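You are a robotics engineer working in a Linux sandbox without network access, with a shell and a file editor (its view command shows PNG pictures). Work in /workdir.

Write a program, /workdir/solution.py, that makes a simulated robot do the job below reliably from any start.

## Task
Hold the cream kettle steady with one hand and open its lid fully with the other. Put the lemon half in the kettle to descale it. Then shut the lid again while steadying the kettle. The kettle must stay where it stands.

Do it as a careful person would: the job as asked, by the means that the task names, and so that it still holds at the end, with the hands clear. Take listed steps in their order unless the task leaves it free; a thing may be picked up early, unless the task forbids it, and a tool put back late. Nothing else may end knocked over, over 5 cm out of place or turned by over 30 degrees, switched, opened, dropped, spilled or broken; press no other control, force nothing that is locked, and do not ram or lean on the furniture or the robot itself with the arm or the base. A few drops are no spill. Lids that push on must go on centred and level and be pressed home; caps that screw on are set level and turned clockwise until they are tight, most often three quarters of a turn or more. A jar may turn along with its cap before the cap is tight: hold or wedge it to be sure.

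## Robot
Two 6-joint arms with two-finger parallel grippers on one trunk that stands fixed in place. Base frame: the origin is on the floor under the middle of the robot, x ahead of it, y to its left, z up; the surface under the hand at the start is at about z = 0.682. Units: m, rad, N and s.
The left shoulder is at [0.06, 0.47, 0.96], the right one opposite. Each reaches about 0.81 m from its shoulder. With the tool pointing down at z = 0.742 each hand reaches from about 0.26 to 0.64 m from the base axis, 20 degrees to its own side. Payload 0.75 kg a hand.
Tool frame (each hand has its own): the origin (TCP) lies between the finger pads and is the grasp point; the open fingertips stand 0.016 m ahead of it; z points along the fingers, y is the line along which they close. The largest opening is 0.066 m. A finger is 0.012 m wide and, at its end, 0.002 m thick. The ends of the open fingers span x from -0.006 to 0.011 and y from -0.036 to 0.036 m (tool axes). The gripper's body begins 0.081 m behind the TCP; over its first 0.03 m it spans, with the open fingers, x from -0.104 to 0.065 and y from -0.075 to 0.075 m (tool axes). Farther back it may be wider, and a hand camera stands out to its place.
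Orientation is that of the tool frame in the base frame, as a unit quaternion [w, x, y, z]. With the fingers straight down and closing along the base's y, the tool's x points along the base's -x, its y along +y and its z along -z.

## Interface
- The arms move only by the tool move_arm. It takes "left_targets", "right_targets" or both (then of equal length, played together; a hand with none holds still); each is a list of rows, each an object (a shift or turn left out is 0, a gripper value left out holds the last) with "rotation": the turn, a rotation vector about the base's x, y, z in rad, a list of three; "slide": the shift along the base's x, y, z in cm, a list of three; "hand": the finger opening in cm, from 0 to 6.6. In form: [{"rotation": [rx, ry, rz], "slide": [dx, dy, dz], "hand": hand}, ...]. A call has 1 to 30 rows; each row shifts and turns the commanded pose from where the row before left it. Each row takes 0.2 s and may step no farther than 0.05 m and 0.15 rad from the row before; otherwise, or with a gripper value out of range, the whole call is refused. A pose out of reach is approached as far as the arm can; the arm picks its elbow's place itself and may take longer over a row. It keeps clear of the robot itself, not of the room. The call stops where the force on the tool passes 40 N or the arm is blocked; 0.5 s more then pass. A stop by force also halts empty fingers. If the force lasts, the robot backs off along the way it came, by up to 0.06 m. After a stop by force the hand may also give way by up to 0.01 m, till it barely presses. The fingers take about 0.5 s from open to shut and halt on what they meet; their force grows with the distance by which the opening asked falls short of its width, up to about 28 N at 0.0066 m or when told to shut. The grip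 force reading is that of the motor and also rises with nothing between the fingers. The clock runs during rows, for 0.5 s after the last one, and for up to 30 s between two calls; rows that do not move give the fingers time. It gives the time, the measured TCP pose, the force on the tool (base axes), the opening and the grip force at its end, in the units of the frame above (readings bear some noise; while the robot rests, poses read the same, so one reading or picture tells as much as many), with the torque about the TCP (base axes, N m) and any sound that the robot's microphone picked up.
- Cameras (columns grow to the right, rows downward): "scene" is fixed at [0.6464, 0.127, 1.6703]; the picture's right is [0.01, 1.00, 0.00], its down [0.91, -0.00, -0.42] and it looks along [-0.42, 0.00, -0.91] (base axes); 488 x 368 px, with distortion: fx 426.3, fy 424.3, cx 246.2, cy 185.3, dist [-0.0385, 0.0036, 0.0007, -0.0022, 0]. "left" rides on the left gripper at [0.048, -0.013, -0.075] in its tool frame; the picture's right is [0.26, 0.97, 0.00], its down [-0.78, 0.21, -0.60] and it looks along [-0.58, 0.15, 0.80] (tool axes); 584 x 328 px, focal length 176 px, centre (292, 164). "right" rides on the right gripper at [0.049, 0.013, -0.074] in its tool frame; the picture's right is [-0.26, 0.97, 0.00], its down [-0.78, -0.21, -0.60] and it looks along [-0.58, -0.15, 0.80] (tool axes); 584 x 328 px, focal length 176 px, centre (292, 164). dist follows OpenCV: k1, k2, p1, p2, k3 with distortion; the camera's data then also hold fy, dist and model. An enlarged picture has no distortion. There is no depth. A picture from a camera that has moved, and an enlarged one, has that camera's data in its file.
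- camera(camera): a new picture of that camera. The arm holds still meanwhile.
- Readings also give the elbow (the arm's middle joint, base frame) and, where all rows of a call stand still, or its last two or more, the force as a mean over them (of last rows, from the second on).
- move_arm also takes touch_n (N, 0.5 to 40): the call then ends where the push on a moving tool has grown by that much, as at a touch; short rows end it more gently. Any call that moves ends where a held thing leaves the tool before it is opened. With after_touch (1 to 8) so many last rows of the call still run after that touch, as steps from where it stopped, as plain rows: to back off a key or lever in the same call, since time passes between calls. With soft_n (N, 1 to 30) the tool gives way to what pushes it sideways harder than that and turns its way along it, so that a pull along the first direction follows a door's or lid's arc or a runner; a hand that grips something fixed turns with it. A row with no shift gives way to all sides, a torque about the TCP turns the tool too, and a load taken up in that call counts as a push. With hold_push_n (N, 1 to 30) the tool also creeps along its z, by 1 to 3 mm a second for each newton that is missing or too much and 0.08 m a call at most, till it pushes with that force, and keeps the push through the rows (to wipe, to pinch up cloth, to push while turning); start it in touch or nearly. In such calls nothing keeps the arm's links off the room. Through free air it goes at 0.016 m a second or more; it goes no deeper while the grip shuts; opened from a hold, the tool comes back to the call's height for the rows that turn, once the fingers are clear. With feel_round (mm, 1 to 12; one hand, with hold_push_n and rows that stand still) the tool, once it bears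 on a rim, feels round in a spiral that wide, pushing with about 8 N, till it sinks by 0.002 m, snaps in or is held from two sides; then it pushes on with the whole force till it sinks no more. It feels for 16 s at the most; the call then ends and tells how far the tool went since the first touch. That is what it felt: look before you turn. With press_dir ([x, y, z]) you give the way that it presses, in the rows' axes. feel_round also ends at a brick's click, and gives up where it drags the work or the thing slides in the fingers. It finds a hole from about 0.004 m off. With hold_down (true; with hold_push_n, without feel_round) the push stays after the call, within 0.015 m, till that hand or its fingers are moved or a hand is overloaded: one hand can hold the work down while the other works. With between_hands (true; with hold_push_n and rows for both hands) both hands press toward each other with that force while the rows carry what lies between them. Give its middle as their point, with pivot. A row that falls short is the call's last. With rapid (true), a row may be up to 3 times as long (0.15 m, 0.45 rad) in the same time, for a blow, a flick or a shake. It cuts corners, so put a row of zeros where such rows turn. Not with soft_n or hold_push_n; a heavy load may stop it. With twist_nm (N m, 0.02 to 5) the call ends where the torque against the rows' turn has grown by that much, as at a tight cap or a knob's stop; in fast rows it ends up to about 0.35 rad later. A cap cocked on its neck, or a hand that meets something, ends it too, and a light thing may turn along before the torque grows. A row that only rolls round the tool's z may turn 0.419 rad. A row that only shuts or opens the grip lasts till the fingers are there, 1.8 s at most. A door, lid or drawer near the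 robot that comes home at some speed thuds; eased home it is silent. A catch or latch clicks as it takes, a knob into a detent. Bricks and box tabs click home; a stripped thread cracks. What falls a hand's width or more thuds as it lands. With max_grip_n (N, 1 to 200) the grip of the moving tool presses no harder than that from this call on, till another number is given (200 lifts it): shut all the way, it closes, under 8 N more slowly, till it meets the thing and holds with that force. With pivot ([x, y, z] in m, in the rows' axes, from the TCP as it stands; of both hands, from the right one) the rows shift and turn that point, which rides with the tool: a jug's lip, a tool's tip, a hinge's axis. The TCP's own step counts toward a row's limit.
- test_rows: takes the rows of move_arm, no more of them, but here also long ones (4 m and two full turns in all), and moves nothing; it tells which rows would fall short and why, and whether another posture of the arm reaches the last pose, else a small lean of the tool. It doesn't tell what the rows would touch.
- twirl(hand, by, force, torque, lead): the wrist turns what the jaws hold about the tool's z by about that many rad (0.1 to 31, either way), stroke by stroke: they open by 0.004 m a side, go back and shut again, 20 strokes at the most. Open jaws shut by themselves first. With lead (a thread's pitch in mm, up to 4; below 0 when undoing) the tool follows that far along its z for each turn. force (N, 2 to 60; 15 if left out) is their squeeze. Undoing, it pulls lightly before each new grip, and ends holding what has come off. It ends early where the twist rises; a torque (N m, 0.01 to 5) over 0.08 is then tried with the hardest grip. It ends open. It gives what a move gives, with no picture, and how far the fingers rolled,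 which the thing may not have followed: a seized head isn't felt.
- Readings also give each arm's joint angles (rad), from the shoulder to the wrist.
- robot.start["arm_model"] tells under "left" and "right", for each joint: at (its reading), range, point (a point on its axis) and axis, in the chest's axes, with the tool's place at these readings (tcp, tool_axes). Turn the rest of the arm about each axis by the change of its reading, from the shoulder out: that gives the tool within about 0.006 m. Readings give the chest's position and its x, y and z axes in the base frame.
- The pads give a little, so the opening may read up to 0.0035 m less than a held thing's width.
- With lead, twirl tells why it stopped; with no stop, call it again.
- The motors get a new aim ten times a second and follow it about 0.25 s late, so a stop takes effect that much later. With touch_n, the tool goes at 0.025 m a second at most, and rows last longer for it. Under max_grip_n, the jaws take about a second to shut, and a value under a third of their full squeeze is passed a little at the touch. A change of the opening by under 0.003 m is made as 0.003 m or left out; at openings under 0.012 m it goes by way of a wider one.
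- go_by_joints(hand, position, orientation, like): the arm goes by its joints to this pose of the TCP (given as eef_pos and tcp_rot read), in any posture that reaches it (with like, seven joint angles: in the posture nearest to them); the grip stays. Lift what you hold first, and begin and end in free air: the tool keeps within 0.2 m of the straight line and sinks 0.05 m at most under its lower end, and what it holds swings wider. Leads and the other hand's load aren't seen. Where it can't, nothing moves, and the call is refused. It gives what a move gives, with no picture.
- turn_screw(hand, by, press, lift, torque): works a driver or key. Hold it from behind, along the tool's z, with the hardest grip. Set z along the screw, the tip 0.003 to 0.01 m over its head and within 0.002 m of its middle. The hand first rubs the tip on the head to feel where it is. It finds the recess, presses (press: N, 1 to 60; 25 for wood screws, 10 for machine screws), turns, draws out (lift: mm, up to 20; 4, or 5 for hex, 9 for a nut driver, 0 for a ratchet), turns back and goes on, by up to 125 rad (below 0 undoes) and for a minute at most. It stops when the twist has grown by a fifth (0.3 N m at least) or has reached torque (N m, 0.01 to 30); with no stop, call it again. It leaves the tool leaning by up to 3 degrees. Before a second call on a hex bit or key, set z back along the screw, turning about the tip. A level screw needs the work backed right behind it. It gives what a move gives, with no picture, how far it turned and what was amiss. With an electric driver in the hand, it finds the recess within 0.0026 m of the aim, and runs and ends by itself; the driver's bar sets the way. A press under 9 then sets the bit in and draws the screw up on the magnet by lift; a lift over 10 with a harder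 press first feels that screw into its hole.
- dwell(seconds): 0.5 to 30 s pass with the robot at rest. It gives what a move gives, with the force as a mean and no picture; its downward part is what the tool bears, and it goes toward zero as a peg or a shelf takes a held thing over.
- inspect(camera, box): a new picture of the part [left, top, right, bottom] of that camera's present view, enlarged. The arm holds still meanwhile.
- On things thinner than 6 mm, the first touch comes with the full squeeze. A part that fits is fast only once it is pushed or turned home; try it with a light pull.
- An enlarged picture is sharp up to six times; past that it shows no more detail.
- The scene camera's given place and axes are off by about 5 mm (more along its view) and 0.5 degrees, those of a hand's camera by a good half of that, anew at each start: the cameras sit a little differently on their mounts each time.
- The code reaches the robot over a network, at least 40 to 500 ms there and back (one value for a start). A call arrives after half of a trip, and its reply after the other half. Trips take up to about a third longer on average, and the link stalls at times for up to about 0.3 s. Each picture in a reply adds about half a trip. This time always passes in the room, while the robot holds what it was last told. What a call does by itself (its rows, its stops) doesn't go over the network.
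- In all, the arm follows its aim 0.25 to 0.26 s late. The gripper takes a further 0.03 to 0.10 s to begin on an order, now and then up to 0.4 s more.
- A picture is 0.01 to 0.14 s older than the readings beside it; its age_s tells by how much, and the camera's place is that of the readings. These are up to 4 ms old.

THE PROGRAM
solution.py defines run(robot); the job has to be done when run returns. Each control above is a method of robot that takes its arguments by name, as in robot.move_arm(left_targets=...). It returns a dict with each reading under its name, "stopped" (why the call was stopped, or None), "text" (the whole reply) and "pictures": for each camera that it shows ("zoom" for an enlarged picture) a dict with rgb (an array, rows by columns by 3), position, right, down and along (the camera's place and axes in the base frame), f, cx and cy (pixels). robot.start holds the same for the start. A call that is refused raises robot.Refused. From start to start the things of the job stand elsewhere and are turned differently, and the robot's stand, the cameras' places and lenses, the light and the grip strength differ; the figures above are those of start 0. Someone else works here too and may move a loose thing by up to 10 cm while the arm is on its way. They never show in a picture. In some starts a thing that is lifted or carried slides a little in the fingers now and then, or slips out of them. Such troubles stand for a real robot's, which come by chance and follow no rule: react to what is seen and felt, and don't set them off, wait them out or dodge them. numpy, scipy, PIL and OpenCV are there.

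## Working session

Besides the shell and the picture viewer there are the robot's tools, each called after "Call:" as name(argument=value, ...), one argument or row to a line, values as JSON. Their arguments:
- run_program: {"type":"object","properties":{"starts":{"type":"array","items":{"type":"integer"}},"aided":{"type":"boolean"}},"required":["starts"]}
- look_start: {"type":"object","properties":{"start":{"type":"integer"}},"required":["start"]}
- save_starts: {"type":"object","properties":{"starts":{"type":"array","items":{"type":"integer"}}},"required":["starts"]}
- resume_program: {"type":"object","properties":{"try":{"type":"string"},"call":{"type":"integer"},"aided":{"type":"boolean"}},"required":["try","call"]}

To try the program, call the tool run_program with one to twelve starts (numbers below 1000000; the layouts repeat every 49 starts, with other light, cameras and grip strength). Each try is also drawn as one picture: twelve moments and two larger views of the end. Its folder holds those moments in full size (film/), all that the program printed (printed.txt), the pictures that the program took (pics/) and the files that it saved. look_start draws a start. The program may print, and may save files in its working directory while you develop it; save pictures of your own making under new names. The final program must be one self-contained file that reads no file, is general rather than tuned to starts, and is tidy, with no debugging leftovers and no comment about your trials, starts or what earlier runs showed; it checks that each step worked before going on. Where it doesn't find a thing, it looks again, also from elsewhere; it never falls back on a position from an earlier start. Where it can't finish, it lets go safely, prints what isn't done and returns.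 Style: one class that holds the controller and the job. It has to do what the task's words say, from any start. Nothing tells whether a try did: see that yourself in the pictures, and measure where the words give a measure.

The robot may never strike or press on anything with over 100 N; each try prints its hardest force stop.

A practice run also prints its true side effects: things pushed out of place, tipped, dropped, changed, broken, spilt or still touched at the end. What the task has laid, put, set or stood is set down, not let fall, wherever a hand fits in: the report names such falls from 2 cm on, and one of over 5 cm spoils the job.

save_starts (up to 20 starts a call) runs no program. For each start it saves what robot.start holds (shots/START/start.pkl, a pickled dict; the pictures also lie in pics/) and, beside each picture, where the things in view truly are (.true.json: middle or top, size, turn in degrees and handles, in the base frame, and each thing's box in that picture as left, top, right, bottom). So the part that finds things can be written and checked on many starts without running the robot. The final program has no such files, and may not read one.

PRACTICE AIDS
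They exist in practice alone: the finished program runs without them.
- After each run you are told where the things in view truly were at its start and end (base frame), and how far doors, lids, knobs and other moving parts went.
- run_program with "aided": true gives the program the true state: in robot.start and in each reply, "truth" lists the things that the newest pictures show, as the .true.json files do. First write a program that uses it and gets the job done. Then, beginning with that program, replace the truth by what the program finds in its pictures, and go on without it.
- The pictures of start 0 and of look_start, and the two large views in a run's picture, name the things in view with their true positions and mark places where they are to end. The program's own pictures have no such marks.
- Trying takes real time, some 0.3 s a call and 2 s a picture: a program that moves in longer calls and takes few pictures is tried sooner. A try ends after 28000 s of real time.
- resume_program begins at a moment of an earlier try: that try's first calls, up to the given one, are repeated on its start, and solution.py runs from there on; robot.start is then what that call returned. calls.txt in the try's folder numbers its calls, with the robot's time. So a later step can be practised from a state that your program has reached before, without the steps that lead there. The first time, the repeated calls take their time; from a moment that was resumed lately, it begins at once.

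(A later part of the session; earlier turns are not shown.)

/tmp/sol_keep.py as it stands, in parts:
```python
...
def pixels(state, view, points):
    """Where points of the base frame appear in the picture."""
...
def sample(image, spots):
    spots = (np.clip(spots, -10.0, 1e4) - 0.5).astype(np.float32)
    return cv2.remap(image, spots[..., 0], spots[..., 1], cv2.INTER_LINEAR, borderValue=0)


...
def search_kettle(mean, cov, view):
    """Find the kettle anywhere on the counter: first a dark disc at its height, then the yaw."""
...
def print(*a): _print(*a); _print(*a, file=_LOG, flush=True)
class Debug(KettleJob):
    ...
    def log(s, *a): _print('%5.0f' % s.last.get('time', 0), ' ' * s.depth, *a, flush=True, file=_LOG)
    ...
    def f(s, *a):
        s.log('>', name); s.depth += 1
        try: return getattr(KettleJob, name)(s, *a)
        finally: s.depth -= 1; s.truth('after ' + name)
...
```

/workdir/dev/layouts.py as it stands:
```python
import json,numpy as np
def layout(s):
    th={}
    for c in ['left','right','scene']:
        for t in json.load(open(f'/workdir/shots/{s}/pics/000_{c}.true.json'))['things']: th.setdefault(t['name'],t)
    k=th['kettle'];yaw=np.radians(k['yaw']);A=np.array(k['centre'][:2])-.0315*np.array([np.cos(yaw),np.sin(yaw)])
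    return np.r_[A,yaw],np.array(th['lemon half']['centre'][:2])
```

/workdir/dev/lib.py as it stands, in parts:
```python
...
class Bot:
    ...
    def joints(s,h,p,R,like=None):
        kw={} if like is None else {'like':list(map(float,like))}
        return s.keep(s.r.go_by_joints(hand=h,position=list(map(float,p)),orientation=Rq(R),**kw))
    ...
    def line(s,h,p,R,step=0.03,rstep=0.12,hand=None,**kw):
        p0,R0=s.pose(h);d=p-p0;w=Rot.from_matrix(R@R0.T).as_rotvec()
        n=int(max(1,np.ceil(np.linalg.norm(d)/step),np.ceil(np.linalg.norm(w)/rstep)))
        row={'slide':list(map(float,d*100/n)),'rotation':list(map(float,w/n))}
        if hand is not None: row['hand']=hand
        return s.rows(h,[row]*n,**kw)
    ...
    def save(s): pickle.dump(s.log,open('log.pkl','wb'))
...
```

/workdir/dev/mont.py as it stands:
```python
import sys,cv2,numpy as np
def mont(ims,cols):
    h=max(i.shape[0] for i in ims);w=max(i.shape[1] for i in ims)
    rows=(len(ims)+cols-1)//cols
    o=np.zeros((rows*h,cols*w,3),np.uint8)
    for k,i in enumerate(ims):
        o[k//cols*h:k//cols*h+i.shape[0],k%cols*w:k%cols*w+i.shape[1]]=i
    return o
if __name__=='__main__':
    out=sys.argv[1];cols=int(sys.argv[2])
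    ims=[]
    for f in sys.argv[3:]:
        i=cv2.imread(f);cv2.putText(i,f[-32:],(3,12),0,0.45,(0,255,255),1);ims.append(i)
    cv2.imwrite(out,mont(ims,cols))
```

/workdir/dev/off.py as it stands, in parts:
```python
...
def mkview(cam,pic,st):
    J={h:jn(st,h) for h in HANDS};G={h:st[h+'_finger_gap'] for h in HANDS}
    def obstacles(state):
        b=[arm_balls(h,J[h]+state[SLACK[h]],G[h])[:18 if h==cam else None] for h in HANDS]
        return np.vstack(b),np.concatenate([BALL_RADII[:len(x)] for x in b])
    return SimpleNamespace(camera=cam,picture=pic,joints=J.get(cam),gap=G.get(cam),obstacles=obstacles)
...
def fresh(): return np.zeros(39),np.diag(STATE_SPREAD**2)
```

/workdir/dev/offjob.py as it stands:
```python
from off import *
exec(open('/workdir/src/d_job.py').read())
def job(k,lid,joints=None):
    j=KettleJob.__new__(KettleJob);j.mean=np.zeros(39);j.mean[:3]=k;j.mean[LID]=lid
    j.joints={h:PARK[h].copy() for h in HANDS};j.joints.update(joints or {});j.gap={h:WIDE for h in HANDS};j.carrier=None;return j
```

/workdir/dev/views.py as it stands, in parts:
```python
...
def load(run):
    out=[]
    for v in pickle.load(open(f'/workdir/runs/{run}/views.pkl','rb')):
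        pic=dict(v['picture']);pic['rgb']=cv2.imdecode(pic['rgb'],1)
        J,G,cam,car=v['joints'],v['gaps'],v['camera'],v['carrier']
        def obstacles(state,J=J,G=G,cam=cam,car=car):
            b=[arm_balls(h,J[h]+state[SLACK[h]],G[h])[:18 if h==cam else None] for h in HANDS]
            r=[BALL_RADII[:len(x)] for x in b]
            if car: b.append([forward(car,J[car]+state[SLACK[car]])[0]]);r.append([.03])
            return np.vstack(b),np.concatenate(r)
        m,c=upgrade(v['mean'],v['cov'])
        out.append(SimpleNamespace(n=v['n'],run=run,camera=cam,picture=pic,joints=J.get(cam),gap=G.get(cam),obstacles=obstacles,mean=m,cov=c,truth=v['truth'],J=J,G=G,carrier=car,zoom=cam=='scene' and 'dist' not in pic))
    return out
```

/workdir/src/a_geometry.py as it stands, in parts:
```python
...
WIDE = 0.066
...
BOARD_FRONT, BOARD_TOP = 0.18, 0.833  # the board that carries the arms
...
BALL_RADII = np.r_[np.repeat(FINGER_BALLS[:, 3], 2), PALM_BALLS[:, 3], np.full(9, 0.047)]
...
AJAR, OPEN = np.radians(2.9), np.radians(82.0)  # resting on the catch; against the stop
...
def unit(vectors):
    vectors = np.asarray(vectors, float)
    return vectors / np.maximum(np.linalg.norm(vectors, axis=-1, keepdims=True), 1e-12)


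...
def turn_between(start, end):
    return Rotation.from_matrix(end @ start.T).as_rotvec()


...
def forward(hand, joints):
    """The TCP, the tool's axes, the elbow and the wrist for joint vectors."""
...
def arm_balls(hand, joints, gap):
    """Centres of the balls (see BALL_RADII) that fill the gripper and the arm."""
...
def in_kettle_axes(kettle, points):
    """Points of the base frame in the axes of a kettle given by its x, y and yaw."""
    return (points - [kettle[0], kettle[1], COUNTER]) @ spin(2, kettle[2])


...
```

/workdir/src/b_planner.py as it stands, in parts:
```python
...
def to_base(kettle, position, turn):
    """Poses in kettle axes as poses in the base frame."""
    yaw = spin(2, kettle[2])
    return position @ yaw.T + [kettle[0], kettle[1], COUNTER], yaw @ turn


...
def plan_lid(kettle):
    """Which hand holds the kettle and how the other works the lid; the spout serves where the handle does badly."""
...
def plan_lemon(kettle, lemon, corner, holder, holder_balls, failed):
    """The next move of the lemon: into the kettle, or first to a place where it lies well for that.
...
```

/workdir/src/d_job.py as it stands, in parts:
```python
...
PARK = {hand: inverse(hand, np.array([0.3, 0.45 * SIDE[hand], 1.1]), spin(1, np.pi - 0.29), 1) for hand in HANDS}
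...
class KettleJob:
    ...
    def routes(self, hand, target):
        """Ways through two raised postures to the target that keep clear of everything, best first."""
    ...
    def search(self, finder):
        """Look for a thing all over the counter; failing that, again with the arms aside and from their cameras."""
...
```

```bash
cd /workdir && awk '/after open_lid/{f=1} f' runs/028_start46/log.txt | cut -c1-210 | head -70; echo ------; awk '/after open_lid/{f=1} f' runs/028_start13/log.txt | cut -c1-210 | head -30
```

```text
  101  TRUE after open_lid K [0.381, 0.043] 25.0 tilt 0 lid 81.9 L [0.531, -0.148, 0.695] tilt 0
  101  see 17 scene 0.69 n55 s0 ok K [0.356 0.032 0.433] lid 82.0 L [ 0.532 -0.146  0.     0.     0.   ] 
  101  see 18 scene 0.66 n55 s0 ok K [0.356 0.032 0.433] lid 82.0 L [ 0.532 -0.147  0.     0.    -0.   ] 
  101  see 19 scene 0.47 n274 s1 ok lw0.40 K [0.356 0.032 0.433] lid 81.0 L [ 0.532 -0.146  0.     0.    -0.   ] 
  101  > pick_lemon
  101   plan right 5.9 {'place': 32.0, 'azimuth': 180.0, 'flip': 1.0, 'elevation': 44.0, 'dip': 0.0, 'roll': 180.0, 'x': 0.506, 'y': -0.16}
  119   see 20 right 0.75 n63 s14 ok K [0.357 0.029 0.44 ] lid 82.0 L [ 0.539 -0.148  0.     0.    -0.   ] [-24. -11.  14.  55. -30.  82.]
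  122   move r err [0.5 1.3 0.1] calls 1 F16 strain 0.6
  122   see 21 right 0.15 n61 s30 BAD K [0.357 0.029 0.439] lid 82.0 L [ 0.54  -0.153 -0.     0.    -0.   ] [-21.   1.  17.  57. -18.  84.]
  122   see 21 right 0.79 n61 s0 ok K [0.357 0.029 0.441] lid 82.0 L [ 0.594 -0.162 -0.     0.    -0.   ] [-25. -11.  12.  55. -30.  83.]
  122  TRUE after pick_lemon K [0.381, 0.043] 25.0 tilt 0 lid 81.8 L [0.58, -0.162, 0.695] tilt 0
  126  move r err [-0.1 -0.3 -0.1] calls 1 F19 strain 0.2
  134  see 22 scene 0.70 n59 s0 ok K [0.357 0.029 0.441] lid 82.0 L [ 0.584 -0.16   0.     0.     0.   ] 
  134  see 23 scene 0.66 n59 s0 ok K [0.357 0.029 0.441] lid 82.0 L [ 0.584 -0.161  0.     0.    -0.   ] 
  134  see 24 scene 0.46 n278 s1 ok lw0.40 K [0.357 0.029 0.441] lid 80.9 L [ 0.584 -0.161  0.     0.    -0.   ] 
  134  > pick_lemon
  134   plan right 6.8 {'place': 36.0, 'azimuth': 180.0, 'flip': 1.0, 'elevation': 44.0, 'dip': 0.0, 'roll': 180.0, 'x': 0.536, 'y': -0.192}
  148   see 25 right 0.79 n63 s4 ok K [0.357 0.028 0.444] lid 82.0 L [ 0.588 -0.161 -0.     0.    -0.   ] [-23. -14.  18.  54. -29.  86.]
  151   move r err [0.1 0.4 1.1] calls 1 F17 strain 1.4
  151   see 26 right 0.75 n63 s1 ok K [0.357 0.029 0.443] lid 82.0 L [ 0.586 -0.161 -0.     0.    -0.   ] [-23. -11.  16.  53. -29.  86.]
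  153   move r err [ 0.3 -0.3  0.9] calls 1 F19 strain 1.4
  153   see 27 right 0.65 n60 s1 ok K [0.358 0.029 0.444] lid 82.0 L [ 0.585 -0.161 -0.     0.    -0.   ] [-24.  -9.  15.  51. -31.  88.]
  155   move r err [-0.3 -1.1  1.1] calls 1 F17 strain 1.2
  156   follow r err [ 0.9 -1.7  1.8] F17 strain [-0.5  0.4 -1.6]
  156   TRUE  K [0.381, 0.043] 25.0 tilt 0 lid 81.8 L [0.58, -0.162, 0.695] tilt 0
  160   gap r 0.0 -> 0.0475 8.1
  160  TRUE after pick_lemon K [0.381, 0.043] 25.0 tilt 0 lid 81.8 L [0.581, -0.161, 0.695] tilt 0
  160  > shift_lemon
  165   !! stopped in row 17 (right hand): the held thing left the tool; the commanded [] {'left': 3, 'right': 1}
  165  TRUE after shift_lemon K [0.381, 0.043] 25.0 tilt 0 lid 81.8 L [0.532, -0.192, 0.695] tilt 0
Setback with the lemon: the right hand lost its hold
  169  move r err [-3.5 -1.1 -6.3] calls 1 F19 strain 6.3
  169  !! refused [ 0.84   0.648  1.936  1.447 -0.525 -0.93 ] [ 0.604  0.244  1.948  0.937  0.14  -0.613] it found no way there; nothing moved
  169  !! refused [ 0.84   0.648  1.936  1.447 -0.525 -0.93 ] [ 0.604  0.244  1.948  0.937  0.14  -0.613] it found no way there; nothing moved
  173  !! refused [ 0.84   0.45   1.937  1.461 -0.524 -0.941] [ 0.604  0.11   1.948  0.937  0.14  -0.613] it found no way there; nothing moved
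  176  !! refused [ 0.84   0.253  2.073  1.47  -0.524 -0.946] [ 0.604 -0.022  2.042  0.947  0.141 -0.621] it found no way there; nothing moved
Setback while trying to put the lemon half in the kettle: no free way for the right arm
  176  > recover
  176   !! refused [ 0.84   0.253  2.073  1.47  -0.524 -0.946] [ 0.604 -0.02   2.039  0.953  0.141 -0.624] it found no way there; nothing moved
  176   !! refused [ 0.84   0.253  2.073  1.47  -0.524 -0.946] [ 0.604 -0.02   2.039  0.953  0.141 -0.624] it found no way there; nothing moved
  181   !! refused [ 0.84   0.054  2.079  1.478 -0.522 -0.951] [ 0.604 -0.153  2.039  0.953  0.141 -0.624] it found no way there; nothing moved
  181   !! refused [ 0.84   0.054  2.079  1.478 -0.522 -0.951] [ 0.671 -0.152  2.043  0.958  0.142 -0.627] it found no way there; nothing moved
  181  TRUE after recover K [0.381, 0.043] 25.0 tilt 0 lid 81.8 L [0.464, -0.192, 0.994] tilt 25
Setback while trying to put the lemon half in the kettle: no free way for the right arm
  181  > recover
  181   !! refused [ 0.84   0.054  2.079  1.478 -0.522 -0.951] [ 0.604 -0.152  2.043  0.958  0.142 -0.627] it found no way there; nothing moved
  181   !! refused [ 0.84   0.054  2.079  1.478 -0.522 -0.951] [ 0.604 -0.152  2.043  0.958  0.142 -0.627] it found no way there; nothing moved
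  181   !! refused [ 0.84   0.054  2.079  1.478 -0.522 -0.951] [ 0.671 -0.152  2.043  0.958  0.142 -0.627] it found no way there; nothing moved
  181   !! refused [ 0.84   0.054  2.079  1.478 -0.522 -0.951] [ 0.671 -0.152  2.043  0.958  0.142 -0.627] it found no way there; nothing moved
  181  TRUE after recover K [0.381, 0.043] 25.0 tilt 0 lid 81.8 L [0.464, -0.191, 0.997] tilt 25
Setback while trying to put the lemon half in the kettle: no free way for the right arm
  181  > recover
  181   !! refused [ 0.84   0.054  2.079  1.478 -0.522 -0.951] [ 0.604 -0.152  2.043  0.958  0.142 -0.627] it found no way there; nothing moved
  181   !! refused [ 0.84   0.054  2.079  1.478 -0.522 -0.951] [ 0.604 -0.152  2.043  0.958  0.142 -0.627] it found no way there; nothing moved
  181   !! refused [ 0.84   0.054  2.079  1.478 -0.522 -0.951] [ 0.671 -0.152  2.043  0.958  0.142 -0.627] it found no way there; nothing moved
  181   !! refused [ 0.84   0.054  2.079  1.478 -0.522 -0.951] [ 0.671 -0.152  2.043  0.958  0.142 -0.627] it found no way there; nothing moved
  181  TRUE after recover K [0.381, 0.043] 25.0 tilt 0 lid 81.8 L [0.464, -0.191, 0.998] tilt 25
Setback while trying to put the lemon half in the kettle: no free way for the right arm
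  181  > recover
  181   !! refused [ 0.84   0.054  2.079  1.478 -0.522 -0.951] [ 0.604 -0.152  2.043  0.958  0.142 -0.627] it found no way there; nothing moved
  181   !! refused [ 0.84   0.054  2.079  1.478 -0.522 -0.951] [ 0.604 -0.152  2.043  0.958  0.142 -0.627] it found no way there; nothing moved
  181   !! refused [ 0.84   0.054  2.079  1.478 -0.522 -0.951] [ 0.671 -0.152  2.043  0.958  0.142 -0.627] it found no way there; nothing moved
  181   !! refused [ 0.84   0.054  2.079  1.478 -0.522 -0.951] [ 0.671 -0.152  2.043  0.958  0.142 -0.627] it found no way there; nothing moved
  181  TRUE after recover K [0.381, 0.043] 25.0 tilt 0 lid 81.8 L [0.464, -0.191, 1.0] tilt 26
Setback while trying to put the lemon half in the kettle: no free way for the right arm
  181  > recover
  181   !! refused [ 0.84   0.054  2.079  1.478 -0.522 -0.951] [ 0.604 -0.152  2.043  0.958  0.142 -0.627] it found no way there; nothing moved
  181   !! refused [ 0.84   0.054  2.079  1.478 -0.522 -0.951] [ 0.604 -0.152  2.043  0.958  0.142 -0.627] it found no way there; nothing moved
  181   !! refused [ 0.84   0.054  2.079  1.478 -0.522 -0.951] [ 0.671 -0.152  2.043  0.958  0.142 -0.627] it found no way there; nothing moved
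  181   !! refused [ 0.84   0.054  2.079  1.478 -0.522 -0.951] [ 0.671 -0.152  2.043  0.958  0.142 -0.627] it found no way there; nothing moved
------
  104  TRUE after open_lid K [0.462, 0.058] 5.0 tilt 0 lid 81.8 L [0.533, -0.138, 0.695] tilt 0
  104  see 17 scene 0.65 n59 s0 ok K [0.431 0.056 0.1  ] lid 82.0 L [ 0.536 -0.136 -0.    -0.    -0.   ] 
  104  see 18 scene 0.61 n59 s0 ok K [0.432 0.055 0.1  ] lid 82.0 L [ 0.535 -0.136  0.     0.     0.   ] 
  104  see 19 scene 0.47 n263 s0 ok lw0.44 K [0.432 0.056 0.098] lid 81.7 L [ 0.535 -0.136  0.     0.     0.   ] 
  104  > pick_lemon
  104   plan right 6.9 {'place': 44.0, 'azimuth': 255.0, 'flip': -1.0, 'elevation': 53.0, 'dip': 18.0, 'roll': -180.0, 'x': 0.514, 'y': -0.163}
  121   see 20 right 0.29 n61 s22 BAD K [0.434 0.056 0.105] lid 82.0 L [ 0.539 -0.132  0.     0.     0.   ] [  1.  -7.  34. -36. -64.   5.]
  121   see 20 right 0.68 n61 s14 ok K [0.432 0.056 0.097] lid 82.0 L [ 0.537 -0.098 -0.     0.    -0.   ] [ 13.  -3.  -3.   3. -18. -14.]
  121  TRUE after pick_lemon K [0.462, 0.058] 5.0 tilt 0 lid 81.8 L [0.552, -0.044, 0.695] tilt 0
  128  see 21 scene 0.61 n59 s0 ok K [0.432 0.056 0.097] lid 82.0 L [ 0.553 -0.043 -0.    -0.    -0.   ] 
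  128  see 22 scene 0.59 n59 s0 ok K [0.432 0.055 0.097] lid 82.0 L [ 0.553 -0.043  0.     0.     0.   ] 
Setback while trying to put the lemon half in the kettle: the lemon is out of reach
  128  > recover
  138   gap l 0.044 -> 0.0437 0.0
  141   move l err [-0.2  1.1 -0.4] calls 1 F23 strain 0.3
  149   see 23 scene 0.46 n292 s1 ok lw0.36 K [0.433 0.056 0.087] lid 81.9 L [ 0.553 -0.043  0.     0.     0.   ] 
  149   see 24 scene 0.47 n292 s0 ok lw0.44 K [0.433 0.057 0.079] lid 81.9 L [ 0.553 -0.043  0.     0.     0.   ] 
  149  TRUE after recover K [0.463, 0.059] 3.0 tilt 0 lid 81.8 L [0.552, -0.044, 0.695] tilt 0
  149  see 25 scene 0.62 n59 s0 ok K [0.433 0.057 0.079] lid 82.0 L [ 0.553 -0.043 -0.    -0.    -0.   ] 
  149  see 26 scene 0.57 n59 s0 ok K [0.433 0.056 0.079] lid 82.0 L [ 0.554 -0.043  0.    -0.     0.   ] 
Setback while trying to put the lemon half in the kettle: the lemon is out of reach
  149  > recover
  149   see 27 scene 0.45 n292 s1 ok lw0.36 K [0.433 0.056 0.086] lid 81.9 L [ 0.554 -0.043  0.    -0.     0.   ] 
  149   see 28 scene 0.47 n292 s0 ok lw0.45 K [0.433 0.057 0.078] lid 81.9 L [ 0.554 -0.043  0.    -0.     0.   ] 
  149  TRUE after recover K [0.463, 0.059] 3.0 tilt 0 lid 81.8 L [0.552, -0.044, 0.695] tilt 0
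  149  see 29 scene 0.61 n59 s0 ok K [0.433 0.057 0.078] lid 82.0 L [ 0.553 -0.043 -0.    -0.    -0.   ] 
  149  see 30 scene 0.55 n59 s0 ok K [0.433 0.056 0.078] lid 82.0 L [ 0.554 -0.043  0.    -0.     0.   ] 
Setback while trying to put the lemon half in the kettle: the lemon is out of reach
  149  > recover
  149   see 31 scene 0.45 n292 s1 ok lw0.35 K [0.433 0.056 0.086] lid 81.9 L [ 0.554 -0.043  0.    -0.     0.   ] 
```

```bash
cd /workdir/dev && cat > t_mem.py <<'E'
from offjob import *
import tracemalloc
k,l=layout(9);tracemalloc.start()
def peak(n,f):
    tracemalloc.reset_peak();t=time.time();r=f();print(n,'peak %.0f MB, %.1f s'%(tracemalloc.get_traced_memory()[1]/1e6,time.time()-t));return r
P=peak('plan_lid',lambda:plan_lid(k))
j=job(k,OPEN,{'right':P.hold.joints[0]})
print(len(peak('routes',lambda:j.routes('right',PARK['right']))))
peak('plan_lemon',lambda:plan_lemon(k,np.r_[l,0,0,0],np.array([.27,-.3]),None,None,[]))
st=pickle.load(open('/workdir/shots/9/start.pkl','rb'));v=mkview('scene',st['pictures']['scene'],st);m,c=fresh();m[:3]=[.45,.1,0]
peak('search_kettle',lambda:search_kettle(m,c,v))
E
python t_mem.py; (dmesg 2>/dev/null | tail -5); cat /sys/fs/cgroup/memory.events 2>/dev/null; cat t_moved.py; cd ..; grep -H "!! refused" runs/0*/log.txt | cut -c1-190 | awk -F'refused' '{k=$2; if(!(k in s)){s[k]=1; print}}' | sed 's/runs\///; s/log.txt://; s/it found no way there; nothing moved//' | head -60
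```

```text
plan_lid peak 236 MB, 3.2 s
routes peak 505 MB, 0.9 s
361
plan_lemon peak 384 MB, 8.9 s
search_kettle peak 171 MB, 5.0 s
from lplans import *
def chain(k,l,C):
    o='';n=0
    for _ in range(4):
        P=plan_lemon(k,l,C,None,None)
        if not P: return o+'NONE'
        p=P.pick;o+=g(p)+' '
        if P.drop: return o+('' if l[4] else 'DIRECT ')+g(P.drop)
        l=np.r_[np.array([p.grip['x'],p.grip['y']])+ROLLS*(p.grip['roll']!=0)*np.array([np.cos(p.grip['azimuth']),np.sin(p.grip['azimuth'])]),0,0,l[4] or p.grip['roll']!=0]
    return o+'LOOP'
def moved(s,n):
    k,l0=layout(s);C=corner(s);rng=np.random.default_rng(s);out=[]
    while len(out)<n:
        a=rng.uniform(0,6.283);l=l0+rng.uniform(.05,.1)*np.array([np.cos(a),np.sin(a)])
        if (l-C).min()>.025 and lemon_room(k,l[None])[0]>.032 and l[0]<C[0]+.34: out.append(l)
    return k,C,out
if __name__=='__main__':
  for s in map(int,sys.argv[1:]):
    k,C,L=moved(s,3)
    for i,l in enumerate(L): print(s,i,'%.0f'%np.degrees(k[2]),k[:2],l,'room %.0f'%(1e3*lemon_room(k,l[None])[0]),chain(k,np.r_[l,0,0,0],C),flush=True)
023_start12/  247    !! refused [-0.529  0.145  2.122  0.246 -0.705  0.838] [-0.668  0.384  2.172  0.329 -1.423  1.15 ] 
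023_start36/  224    !! refused [ 0.901  0.035  1.696  0.485  0.056 -1.545] [ 1.298  0.339  1.552  0.731 -0.658 -2.295] 
026_start2/   21  !! refused [ 0.705  0.209  1.855  0.021 -0.199 -1.021] [ 1.004  0.601  1.791  0.078 -1.022 -1.612] 
027_start2/   20   !! refused [ 0.703  0.223  1.854  0.035 -0.208  1.061] [ 1.     0.624  1.787  0.073 -1.041  1.534] 
027_start25/   17   !! refused [ 0.757  0.223  1.852  0.016 -0.209 -1.023] [ 1.083  0.627  1.779  0.051 -1.036 -1.597] 
028_start2/   24    !! refused [ 0.702  0.225  1.852  0.014 -0.206  1.087] [ 0.999  0.624  1.788  0.073 -1.042  1.534] 
028_start2/  241    !! refused [ 0.702  0.227  1.819  0.019 -0.106  1.063] [ 0.995  0.637  1.732  0.034 -0.931  1.551] 
028_start25/   21    !! refused [ 0.749  0.227  1.848 -0.009 -0.206  1.094] [ 1.071  0.627  1.78   0.037 -1.036  1.552] 
028_start25/   22    !! refused [ 0.948  0.22   1.855 -0.021 -0.206  1.103] [ 1.071  0.627  1.78   0.037 -1.036  1.552] 
028_start25/  229    !! refused [ 0.731  0.223  1.847  0.059 -0.159  1.141] [ 1.058  0.627  1.777  0.132 -0.992  1.568] 
028_start25/  231    !! refused [ 0.93   0.218  1.854  0.059 -0.159  1.141] [ 1.058  0.627  1.777  0.132 -0.992  1.568] 
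028_start44/   26    !! refused [ 0.525  0.269  1.742 -0.426 -0.209  1.351] [ 0.734  0.691  1.615 -0.636 -1.035  1.988] 
028_start46/  169  !! refused [ 0.84   0.648  1.936  1.447 -0.525 -0.93 ] [ 0.604  0.244  1.948  0.937  0.14  -0.613] 
028_start46/  173  !! refused [ 0.84   0.45   1.937  1.461 -0.524 -0.941] [ 0.604  0.11   1.948  0.937  0.14  -0.613] 
028_start46/  176  !! refused [ 0.84   0.253  2.073  1.47  -0.524 -0.946] [ 0.604 -0.022  2.042  0.947  0.141 -0.621] 
028_start46/  176   !! refused [ 0.84   0.253  2.073  1.47  -0.524 -0.946] [ 0.604 -0.02   2.039  0.953  0.141 -0.624] 
028_start46/  181   !! refused [ 0.84   0.054  2.079  1.478 -0.522 -0.951] [ 0.604 -0.153  2.039  0.953  0.141 -0.624] 
028_start46/  181   !! refused [ 0.84   0.054  2.079  1.478 -0.522 -0.951] [ 0.671 -0.152  2.043  0.958  0.142 -0.627] 
028_start46/  181   !! refused [ 0.84   0.054  2.079  1.478 -0.522 -0.951] [ 0.604 -0.152  2.043  0.958  0.142 -0.627] 
```

```bash
cd /workdir/dev && cat > t_ref.py <<'E'
from off import *
import glob,re
def feats(h,a,b):
    q=np.linspace(a,b,21);p,T,e,w=forward(h,q)
    sink=min(p[0,2],p[-1,2])-p[:,2].min();d=unit(p[-1]-p[0]);off=np.linalg.norm((p-p[0])-np.outer((p-p[0])@d,d),axis=1).max()
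    B=arm_balls(h,q,WIDE);x,y,z=np.moveaxis(B,-1,0);board=(np.hypot(np.maximum(x-BOARD_FRONT,0),np.maximum(z-BOARD_TOP,0))-BALL_RADII).min()
    return sink,off,np.linalg.norm(p[-1]-p[0]),np.linalg.norm(turn_between(T[0],T[-1])),abs(a[4]),abs(b[4]),float(a[4]*b[4]<0),board,np.abs(b-a)[4]
print('sink off dist rot |p0| |p1| cross board dpitch')
seen=set()
for f in sorted(glob.glob('/workdir/runs/0*/log.txt')):
    for ln in open(f):
        if '!! refused' in ln:
            a,b=[np.array(x.split(),float) for x in re.findall(r'\[([^\]]*)\]',ln)[:2]]
            key=tuple(np.round(np.r_[a,b],1))
            if key in seen: continue
            seen.add(key);print('REF',f.split('/')[-2],np.array(feats('right' if a[0]>0 else 'left',a,b)))
A=[]
for f in sorted(glob.glob('/workdir/runs/02[3-8]*/rec.pkl')):
    R=pickle.load(open(f,'rb'))
    for r0,r in zip(R,R[1:]):
        if r['ctx'] and r['ctx'][0]=='swing': h=r['ctx'][1];A.append(feats(h,r0['q'][h],r['q'][h]))
A=np.array(A);print(len(A));print('pct50',np.percentile(A,50,axis=0));print('max',A.max(0));print('min',A.min(0))
print('crossing',int(A[:,6].sum()),'ends near 0',(A[:,5]<.2).sum(),'starts near 0',(A[:,4]<.25).sum())
print(A[np.argsort(-A[:,0])[:8]]);print(A[(A[:,6]>0)&(A[:,5]<.25)][:12])
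E
python t_ref.py
```

```text
sink off dist rot |p0| |p1| cross board dpitch
REF 023_start12 [0.    0.011 0.109 0.581 0.705 1.423 0.    0.147 0.718]
REF 023_start36 [0.    0.016 0.164 0.667 0.056 0.658 1.    0.211 0.714]
REF 026_start2 [0.    0.019 0.178 0.782 0.199 1.022 0.    0.115 0.823]
REF 027_start2 [0.    0.019 0.179 0.726 0.208 1.041 0.    0.109 0.833]
REF 027_start25 [0.    0.021 0.199 0.799 0.209 1.036 0.    0.091 0.827]
REF 028_start2 [0.    0.02  0.188 0.726 0.106 0.931 0.    0.119 0.825]
REF 028_start25 [0.    0.02  0.197 0.741 0.206 1.036 0.    0.093 0.83 ]
REF 028_start25 [0.    0.013 0.095 0.699 0.206 1.036 0.    0.093 0.83 ]
REF 028_start25 [0.    0.02  0.19  0.695 0.159 0.992 0.    0.097 0.833]
REF 028_start25 [0.    0.013 0.091 0.673 0.159 0.992 0.    0.097 0.833]
REF 028_start44 [0.    0.025 0.225 0.944 0.209 1.035 0.    0.176 0.826]
REF 028_start46 [0.    0.022 0.167 0.509 0.525 0.14  1.    0.111 0.665]
REF 028_start46 [0.    0.02  0.137 0.468 0.524 0.14  1.    0.16  0.664]
REF 028_start46 [0.    0.017 0.112 0.46  0.524 0.141 1.    0.18  0.665]
REF 028_start46 [0.    0.017 0.112 0.46  0.524 0.141 1.    0.18  0.665]
REF 028_start46 [0.    0.015 0.085 0.434 0.522 0.141 1.    0.225 0.663]
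REF 028_start46 [0.    0.016 0.091 0.499 0.522 0.142 1.    0.225 0.664]
1430
pct50 [0.    0.015 0.183 0.656 0.945 0.942 0.    0.214 0.335]
max [0.017 0.049 0.39  2.269 2.007 1.819 1.    0.232 0.887]
min [0.    0.    0.016 0.05  0.003 0.003 0.    0.008 0.   ]
crossing 188 ends near 0 152 starts near 0 174
[[0.017 0.018 0.131 0.674 0.314 0.738 0.    0.101 0.424]
 [0.016 0.017 0.132 0.671 0.749 0.318 0.    0.103 0.431]
 [0.01  0.015 0.119 0.627 0.656 0.274 0.    0.186 0.382]
 [0.009 0.015 0.119 0.629 0.258 0.644 0.    0.182 0.386]
 [0.007 0.011 0.067 0.75  1.421 1.318 0.    0.222 0.103]
 [0.007 0.011 0.068 0.751 1.337 1.435 0.    0.222 0.098]
 [0.006 0.008 0.069 0.524 0.297 0.517 0.    0.141 0.22 ]
 [0.005 0.008 0.073 0.526 0.548 0.33  0.    0.143 0.218]]
[[0.    0.035 0.203 1.087 0.606 0.244 1.    0.217 0.85 ]
 [0.    0.015 0.102 1.38  0.703 0.117 1.    0.196 0.82 ]
 [0.    0.025 0.195 0.943 0.438 0.199 1.    0.207 0.637]
 [0.    0.018 0.133 1.219 0.625 0.075 1.    0.154 0.7  ]
 [0.    0.011 0.114 0.656 0.71  0.007 1.    0.224 0.717]
 [0.    0.02  0.148 0.564 0.635 0.045 1.    0.128 0.68 ]
 [0.    0.021 0.195 0.826 0.639 0.045 1.    0.151 0.684]
 [0.    0.03  0.253 0.872 0.649 0.042 1.    0.195 0.691]
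 [0.    0.03  0.21  0.726 0.686 0.054 1.    0.216 0.74 ]
 [0.    0.025 0.194 0.685 0.698 0.007 1.    0.222 0.705]
 [0.    0.027 0.251 0.886 0.679 0.01  1.    0.057 0.689]
 [0.    0.033 0.264 1.584 0.641 0.059 1.    0.094 0.7  ]]
```

```bash
cd /workdir && for f in runs/02[1-8]*/log.txt; do grep -H -B3 -A3 "left the tool" $f | grep -v "see \|move \|follow" | cut -c1-150 | sed 's/runs\///; s/log.txt//' ; done | grep "left the tool\|after\|gap" | head -70; cat > dev/t_lt.py <<'E'
from off import *
import glob
for f in sorted(glob.glob('/workdir/runs/02[1-8]_start*/rec.pkl')):
    R=pickle.load(open(f,'rb'))
    for i,r in enumerate(R):
        if r['st'] and 'left the tool' in r['st']:
            h='left' if '(left' in r['st'] else 'right'
            print(f.split('/')[-2],h,'%.0f'%r['t'],'z %.3f'%forward(h,r['q'][h])[0][2],'gaps',[x['gap'][h] for x in R[i-1:i+3]])
E
cd dev; python t_lt.py
```

```text
021_start30/:   57  !! stopped in row 8 (right hand): the held thing left the tool; the commanded  [] {'left': 6, 'right': 6}
021_start30/-   59  gap r 0.044 -> 0.0444 0.0
021_start30/:   92  !! stopped in row 6 (right hand): the held thing left the tool; the commanded  [] {'left': 2, 'right': 3}
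021_start30/-   92  gap r 0.044 -> 0.0444 0.0
021_start30/:  148  !! stopped in row 9 (right hand): the held thing left the tool; the commanded  [] {'left': 1, 'right': 5}
021_start30/-  149  gap r 0.044 -> 0.0436 0.2
022_start7/-   33   gap r 0.0 -> 0.0454 6.6
022_start7/-   33  TRUE after pick_lemon K [0.372, 0.121] 173.0 tilt 0 lid -0.0 L [0.347, -0.126, 0.695] tilt 0
022_start7/:   35   !! stopped in row 5 (right hand): the held thing left the tool; the commanded  [] {'left': 3, 'right': 2}
022_start7/-   35  TRUE after shift_lemon K [0.372, 0.121] 173.0 tilt 0 lid -0.0 L [0.344, -0.129, 0.695] tilt 0
023_start15/-  107   gap r 0.0 -> 0.0485 8.2
023_start15/-  107  TRUE after pick_lemon K [0.413, 0.096] -124.0 tilt 0 lid 81.8 L [0.445, -0.097, 0.695] tilt 0
023_start15/:  112   !! stopped in row 18 (right hand): the held thing left the tool; the commanded [] {'left': 3, 'right': 3}
023_start15/-  112  TRUE after shift_lemon K [0.413, 0.096] -124.0 tilt 0 lid 81.8 L [0.363, -0.087, 0.695] tilt 0
023_start15/-  113  gap r 0.044 -> 0.0444 0.1
023_start19/-  139   gap r 0.0 -> 0.0478 8.3
023_start19/-  139  TRUE after pick_lemon K [0.479, -0.073] -95.0 tilt 0 lid 81.8 L [0.37, -0.247, 0.695] tilt 0
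023_start19/:  143   !! stopped in row 9 (right hand): the held thing left the tool; the commanded  [] {'left': 4, 'right': 1}
023_start19/-  143  TRUE after shift_lemon K [0.479, -0.073] -95.0 tilt 0 lid 81.8 L [0.353, -0.228, 0.695] tilt 0
023_start19/-  145  gap r 0.044 -> 0.0442 0.2
023_start19/-  177   gap r 0.0 -> 0.0488 8.4
023_start19/-  177  TRUE after pick_lemon K [0.479, -0.073] -95.0 tilt 0 lid 81.8 L [0.355, -0.227, 0.695] tilt 0
023_start19/:  190   !! stopped in row 19 (right hand): the held thing left the tool; the commanded [] {'left': 1, 'right': 3}
023_start19/-  190  TRUE after shift_lemon K [0.479, -0.073] -95.0 tilt 0 lid 81.8 L [0.339, -0.153, 0.695] tilt 0
023_start19/-  191  gap r 0.044 -> 0.0442 0.1
023_start19/-  224   gap r 0.0 -> 0.0475 7.8
023_start19/-  224  TRUE after pick_lemon K [0.479, -0.073] -95.0 tilt 0 lid 81.8 L [0.341, -0.153, 0.695] tilt 0
023_start19/:  229   !! stopped in row 18 (right hand): the held thing left the tool; the commanded [] {'left': 1, 'right': 3}
023_start19/-  229  TRUE after shift_lemon K [0.479, -0.073] -95.0 tilt 0 lid 81.8 L [0.32, -0.163, 0.695] tilt 0
023_start19/-  231  gap r 0.044 -> 0.0435 0.1
028_start44/-  124   gap r 0.0 -> 0.048 7.6
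028_start44/-  124  TRUE after pick_lemon K [0.423, 0.127] -9.0 tilt 0 lid 81.8 L [0.432, -0.034, 0.695] tilt 0
028_start44/:  132   !! stopped in row 27 (right hand): the held thing left the tool; the commanded [] {'left': 4, 'right': 4}
028_start44/-  132  TRUE after shift_lemon K [0.423, 0.127] -9.0 tilt 0 lid 81.8 L [0.351, -0.071, 0.695] tilt 0
028_start44/-  133  gap r 0.044 -> 0.0441 0.1
028_start46/-  160   gap r 0.0 -> 0.0475 8.1
028_start46/-  160  TRUE after pick_lemon K [0.381, 0.043] 25.0 tilt 0 lid 81.8 L [0.581, -0.161, 0.695] tilt 0
028_start46/:  165   !! stopped in row 17 (right hand): the held thing left the tool; the commanded [] {'left': 3, 'right': 1}
028_start46/-  165  TRUE after shift_lemon K [0.381, 0.043] 25.0 tilt 0 lid 81.8 L [0.532, -0.192, 0.695] tilt 0
028_start6/-  118   gap r 0.0 -> 0.0483 8.5
028_start6/-  118  TRUE after pick_lemon K [0.471, 0.19] -90.0 tilt 0 lid 81.8 L [0.429, -0.086, 0.696] tilt 0
028_start6/:  124   !! stopped in row 23 (right hand): the held thing left the tool; the commanded [] {'left': 1, 'right': 5}
028_start6/-  124  TRUE after shift_lemon K [0.471, 0.19] -90.0 tilt 0 lid 81.8 L [0.404, -0.007, 0.695] tilt 0
028_start6/-  125  gap r 0.044 -> 0.0435 0.1
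021_start30 right 57 z 0.774 gaps [0.0491, 0.0187, 0.0444, 0.0444]
021_start30 right 92 z 0.757 gaps [0.0484, 0.0194, 0.0444, 0.0444]
021_start30 right 148 z 0.775 gaps [0.0494, 0.0297, 0.0436, 0.0436]
022_start7 right 35 z 0.715 gaps [0.0454, 0.0361, 0.0361, 0.066]
023_start15 right 112 z 0.717 gaps [0.0485, 0.0311, 0.0444, 0.0444]
023_start19 right 143 z 0.709 gaps [0.0478, 0.0272, 0.0442, 0.0442]
023_start19 right 190 z 0.730 gaps [0.0488, 0.031, 0.0442, 0.0442]
023_start19 right 229 z 0.735 gaps [0.0475, 0.0295, 0.0435, 0.0435]
028_start44 right 132 z 0.718 gaps [0.048, 0.0211, 0.0441, 0.0441]
028_start46 right 165 z 0.711 gaps [0.0475, 0.0406, 0.0406, 0.0406]
028_start6 right 124 z 0.731 gaps [0.0483, 0.0275, 0.0435, 0.0435]
```

```bash
cd /workdir; cat dev/lplans.py; python - <<'E'
import json,glob,numpy as np,sys
sys.path.insert(0,'dev')
from layouts import layout
n=0
for s in range(49):
    for c in ('scene','left','right'):
        T=[t for t in json.load(open(f'shots/{s}/pics/000_{c}.true.json'))['things'] if t['name']=='kettle switch']
        if T:
            t=T[0];k,l=layout(s);d=np.array(t['centre'][:2])-k[:2];c_,s_=np.cos(k[2]),np.sin(k[2])
            if n<4: print(s,t,np.round([c_*d[0]+s_*d[1],-s_*d[0]+c_*d[1]],3))
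            n+=1;break
E
python - <<'E'
from PIL import Image
a=Image.open('/workdir/runs/028_start13/v20.jpg');b=Image.open('/workdir/runs/028_start13/v22.jpg');c=Image.open('/workdir/runs/028_start13/v24.jpg')
W=Image.new('RGB',(584+b.width+c.width,max(328,b.height,c.height)));W.paste(a,(0,0));W.paste(b,(584,0));W.paste(c,(584+b.width,0));W.save('/tmp/m.png');print(W.size)
E
```

```text
from off import *
def g(p):
    if p is None: return '-'
    d=np.linalg.norm(forward(p.hand,p.joints)[3]-SHOULDER[p.hand],axis=1).max()
    return p.hand[0].upper()+'%.1f['%p.cost+','.join(f'{np.degrees(v):.0f}' if k in('azimuth','elevation','dip','roll') else f'{v*1000:.0f}' if k in('x','y','height','ahead','shy') else f'{v:g}' for k,v in p.grip.items() if k!='place')+']%.0f'%(d*1000)
def corner(s):
    st=pickle.load(open(f'/workdir/shots/{s}/start.pkl','rb'));return counter_corner(fresh()[0],mkview('scene',st['pictures']['scene'],st))
if __name__=='__main__':
  for s in (range(49) if len(sys.argv)<2 else map(int,sys.argv[1:])):
    k,l=layout(s);t=time.time();C=corner(s);o=f'{s} {np.degrees(k[2]):.0f} {C} ';l=np.r_[l,0,0,0]
    for _ in range(4):
        P=plan_lemon(k,l,C,None,None)
        if not P: o+='NONE';break
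        p=P.pick;o+=g(p)+' '
        if P.drop: o+=('' if l[4] else 'DIRECT ')+g(P.drop);break
        l=np.r_[np.array([p.grip['x'],p.grip['y']])+ROLLS*(p.grip['roll']!=0)*np.array([np.cos(p.grip['azimuth']),np.sin(p.grip['azimuth'])]),0,0,1]
    print(o,'%.0fs'%(time.time()-t),flush=True)
0 {'name': 'kettle switch', 'centre': [0.348, 0.205, 0.704], 'handles': [[0.343, 0.207, 0.708]], 'moves': 'turns', 'axis': [-0.46, -0.89, 0.0], 'pivot': [0.383, 0.187, 0.704], 'now': -0.0, 'shut_open': [0.0, 14.0], 'box': [274, 235, 286, 245]} [ 0.056 -0.097]
1 {'name': 'kettle switch', 'centre': [0.501, -0.012, 0.704], 'handles': [[0.504, -0.016, 0.708]], 'moves': 'turns', 'axis': [0.84, 0.54, 0.0], 'pivot': [0.48, 0.021, 0.704], 'now': -0.0, 'shut_open': [0.0, 14.0], 'box': [273, 223, 284, 242]} [ 0.055 -0.096]
4 {'name': 'kettle switch', 'centre': [0.371, 0.083, 0.704], 'handles': [[0.369, 0.078, 0.708]], 'moves': 'turns', 'axis': [0.92, -0.4, 0.0], 'pivot': [0.386, 0.119, 0.704], 'now': -0.0, 'shut_open': [0.0, 14.0], 'box': [229, 229, 244, 248]} [ 0.055 -0.097]
6 {'name': 'kettle switch', 'centre': [0.374, 0.164, 0.704], 'handles': [[0.37, 0.162, 0.708]], 'moves': 'turns', 'axis': [0.51, -0.86, 0.0], 'pivot': [0.408, 0.184, 0.704], 'now': -0.0, 'shut_open': [0.0, 14.0], 'box': [246, 255, 260, 270]} [ 0.055 -0.096]
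(1560, 372)
```

View /tmp/m.png

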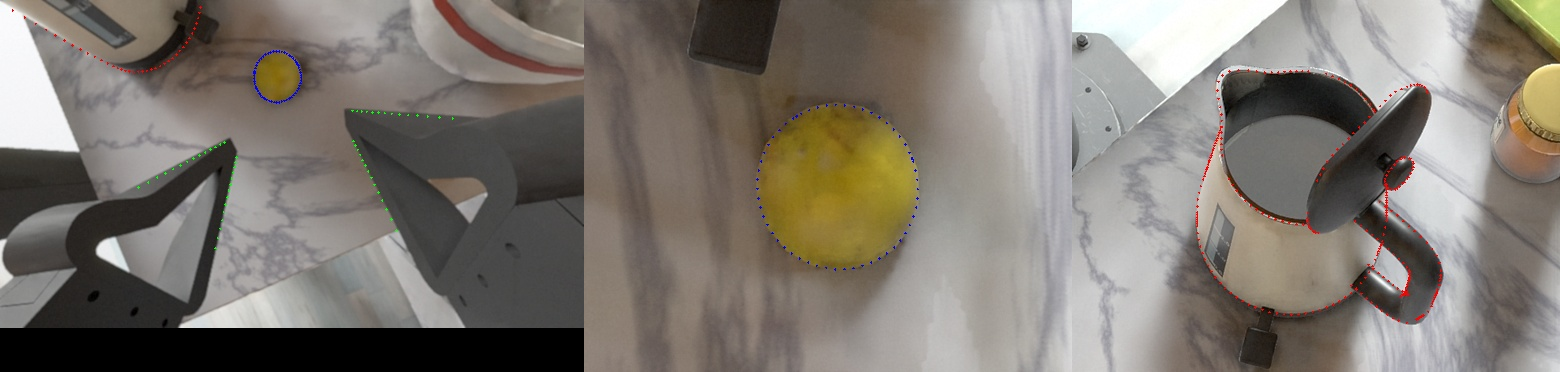

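```bash
cd /workdir/dev && cat views.py | head -30; cat > t_sw.py <<'E'
from off import *
import glob,re
ims=[]
for run,n in (('028_start13',24),('028_start46',19),('028_start8',8),('028_start13',20)):
    V=pickle.load(open(f'/workdir/runs/{run}/views.pkl','rb'));v=[x for x in V if x['n']==n][0];m=[x for x in V if x['n']==n+1][0]['mean']
    pic=dict(v['picture']);pic['rgb']=cv2.imdecode(pic['rgb'],1);view=SimpleNamespace(camera=v['camera'],picture=pic,joints=v['joints'].get(v['camera']))
    a=np.radians(-60);u=np.array([np.cos(a),np.sin(a),0]);w=np.cross(Z,u)
    r,t=np.meshgrid(np.arange(.06,.16,.0003),np.arange(-.04,.04,.0003));P=r[...,None]*u+t[...,None]*w+.024*Z
    im=sample(pic['rgb'],pixels(m,view,to_base(m[:3],P,np.eye(3))[0]));im=(255*(im[...,::-1]/255.)**.6).astype(np.uint8).copy()
    for x in np.arange(.06,.16,.01): cv2.line(im,(int((x-.06)/.0003),0),(int((x-.06)/.0003),12),(0,0,255));cv2.putText(im,'%d'%round(x*100),(int((x-.06)/.0003),24),0,.35,(0,0,255))
    for y in np.arange(-.04,.04,.01): cv2.line(im,(0,int((y+.04)/.0003)),(12,int((y+.04)/.0003)),(0,0,255))
    ims.append(im)
cv2.imwrite('/tmp/m.png',np.hstack(ims))
for f in sorted(glob.glob('/workdir/runs/0[12]*/log.txt')):
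    T=[(ln,np.array(eval(re.search(r' L (\[.*?\])',ln).group(1)))) for ln in open(f) if 'TRUE' in ln and re.search(r' L (\[.*?\])',ln)]
    s=int(f.split('start')[1].split('/')[0]);k,l0=layout(s%49)
    for (a,p),(b,q) in zip(T,T[1:]):
        if 'after shift' in b or 'after drop' in b: break
        if np.linalg.norm(p-l0[:2].tolist().__add__([.695]))<.005 and np.linalg.norm(q-p)>.015 and q[2]<.697:
            c=in_kettle_axes(k,q);print(f.split('/')[-2],p[:2],q[:2],'by %.0f'%(1e3*np.linalg.norm(q-p)),'kettle r %.0f az %.0f'%(1e3*np.hypot(*c[:2]),np.degrees(np.arctan2(c[1],c[0]))),b.split('TRUE')[1][:18]);break
E
python t_sw.py
```

```text
import sys,glob;sys.path.insert(0,'/workdir/dev')
from off import *
def upgrade(m,c):
    if len(m)==39: return m,c
    idx=[0,1,2,3,4,5]+([8] if len(m)==37 else [])+list(range(9,39))
    M=np.zeros(39);C=np.eye(39)*1e-8;M[idx]=m;C[np.ix_(idx,idx)]=c;return M,C
def load(run):
    out=[]
    for v in pickle.load(open(f'/workdir/runs/{run}/views.pkl','rb')):
        pic=dict(v['picture']);pic['rgb']=cv2.imdecode(pic['rgb'],1)
        J,G,cam,car=v['joints'],v['gaps'],v['camera'],v['carrier']
        def obstacles(state,J=J,G=G,cam=cam,car=car):
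            b=[arm_balls(h,J[h]+state[SLACK[h]],G[h])[:18 if h==cam else None] for h in HANDS]
            r=[BALL_RADII[:len(x)] for x in b]
            if car: b.append([forward(car,J[car]+state[SLACK[car]])[0]]);r.append([.03])
            return np.vstack(b),np.concatenate(r)
        m,c=upgrade(v['mean'],v['cov'])
        out.append(SimpleNamespace(n=v['n'],run=run,camera=cam,picture=pic,joints=J.get(cam),gap=G.get(cam),obstacles=obstacles,mean=m,cov=c,truth=v['truth'],J=J,G=G,carrier=car,zoom=cam=='scene' and 'dist' not in pic))
    return out
022_start1 [ 0.399 -0.261] [ 0.467 -0.24 ] by 71 kettle r 322 az -88  after pick_lemon 
022_start30 [ 0.341 -0.104] [ 0.391 -0.119] by 52 kettle r 208 az -177  after pick_lemon 
023_start12 [ 0.533 -0.156] [ 0.491 -0.215] by 72 kettle r 237 az 80  after pick_lemon 
023_start40 [ 0.519 -0.125] [ 0.602 -0.089] by 90 kettle r 258 az 49  after pick_lemon 
023_start44 [ 0.432 -0.034] [ 0.515 -0.042] by 83 kettle r 214 az -45  after pick_lemon 
023_start48 [ 0.43  -0.104] [ 0.446 -0.026] by 80 kettle r 175 az 126  after pick_lemon 
024_start20 [ 0.502 -0.17 ] [ 0.448 -0.2  ] by 62 kettle r 345 az -84  after pick_lemon 
024_start25 [ 0.308 -0.088] [ 0.359 -0.122] by 61 kettle r 287 az -102  after pick_lemon 
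028_start13 [ 0.533 -0.138] [ 0.552 -0.044] by 96 kettle r 154 az -46  after pick_lemon 
028_start25 [ 0.308 -0.088] [ 0.357 -0.174] by 99 kettle r 336 az -99  after pick_lemon 
028_start35 [ 0.401 -0.022] [ 0.342 -0.029] by 59 kettle r 246 az -141  after pick_lemon 
028_start4 [ 0.419 -0.055] [0.416 0.038] by 93 kettle r 147 az -37  after pick_lemon 
028_start46 [ 0.531 -0.148] [ 0.58  -0.162] by 51 kettle r 298 az -65  after pick_lemon 
```

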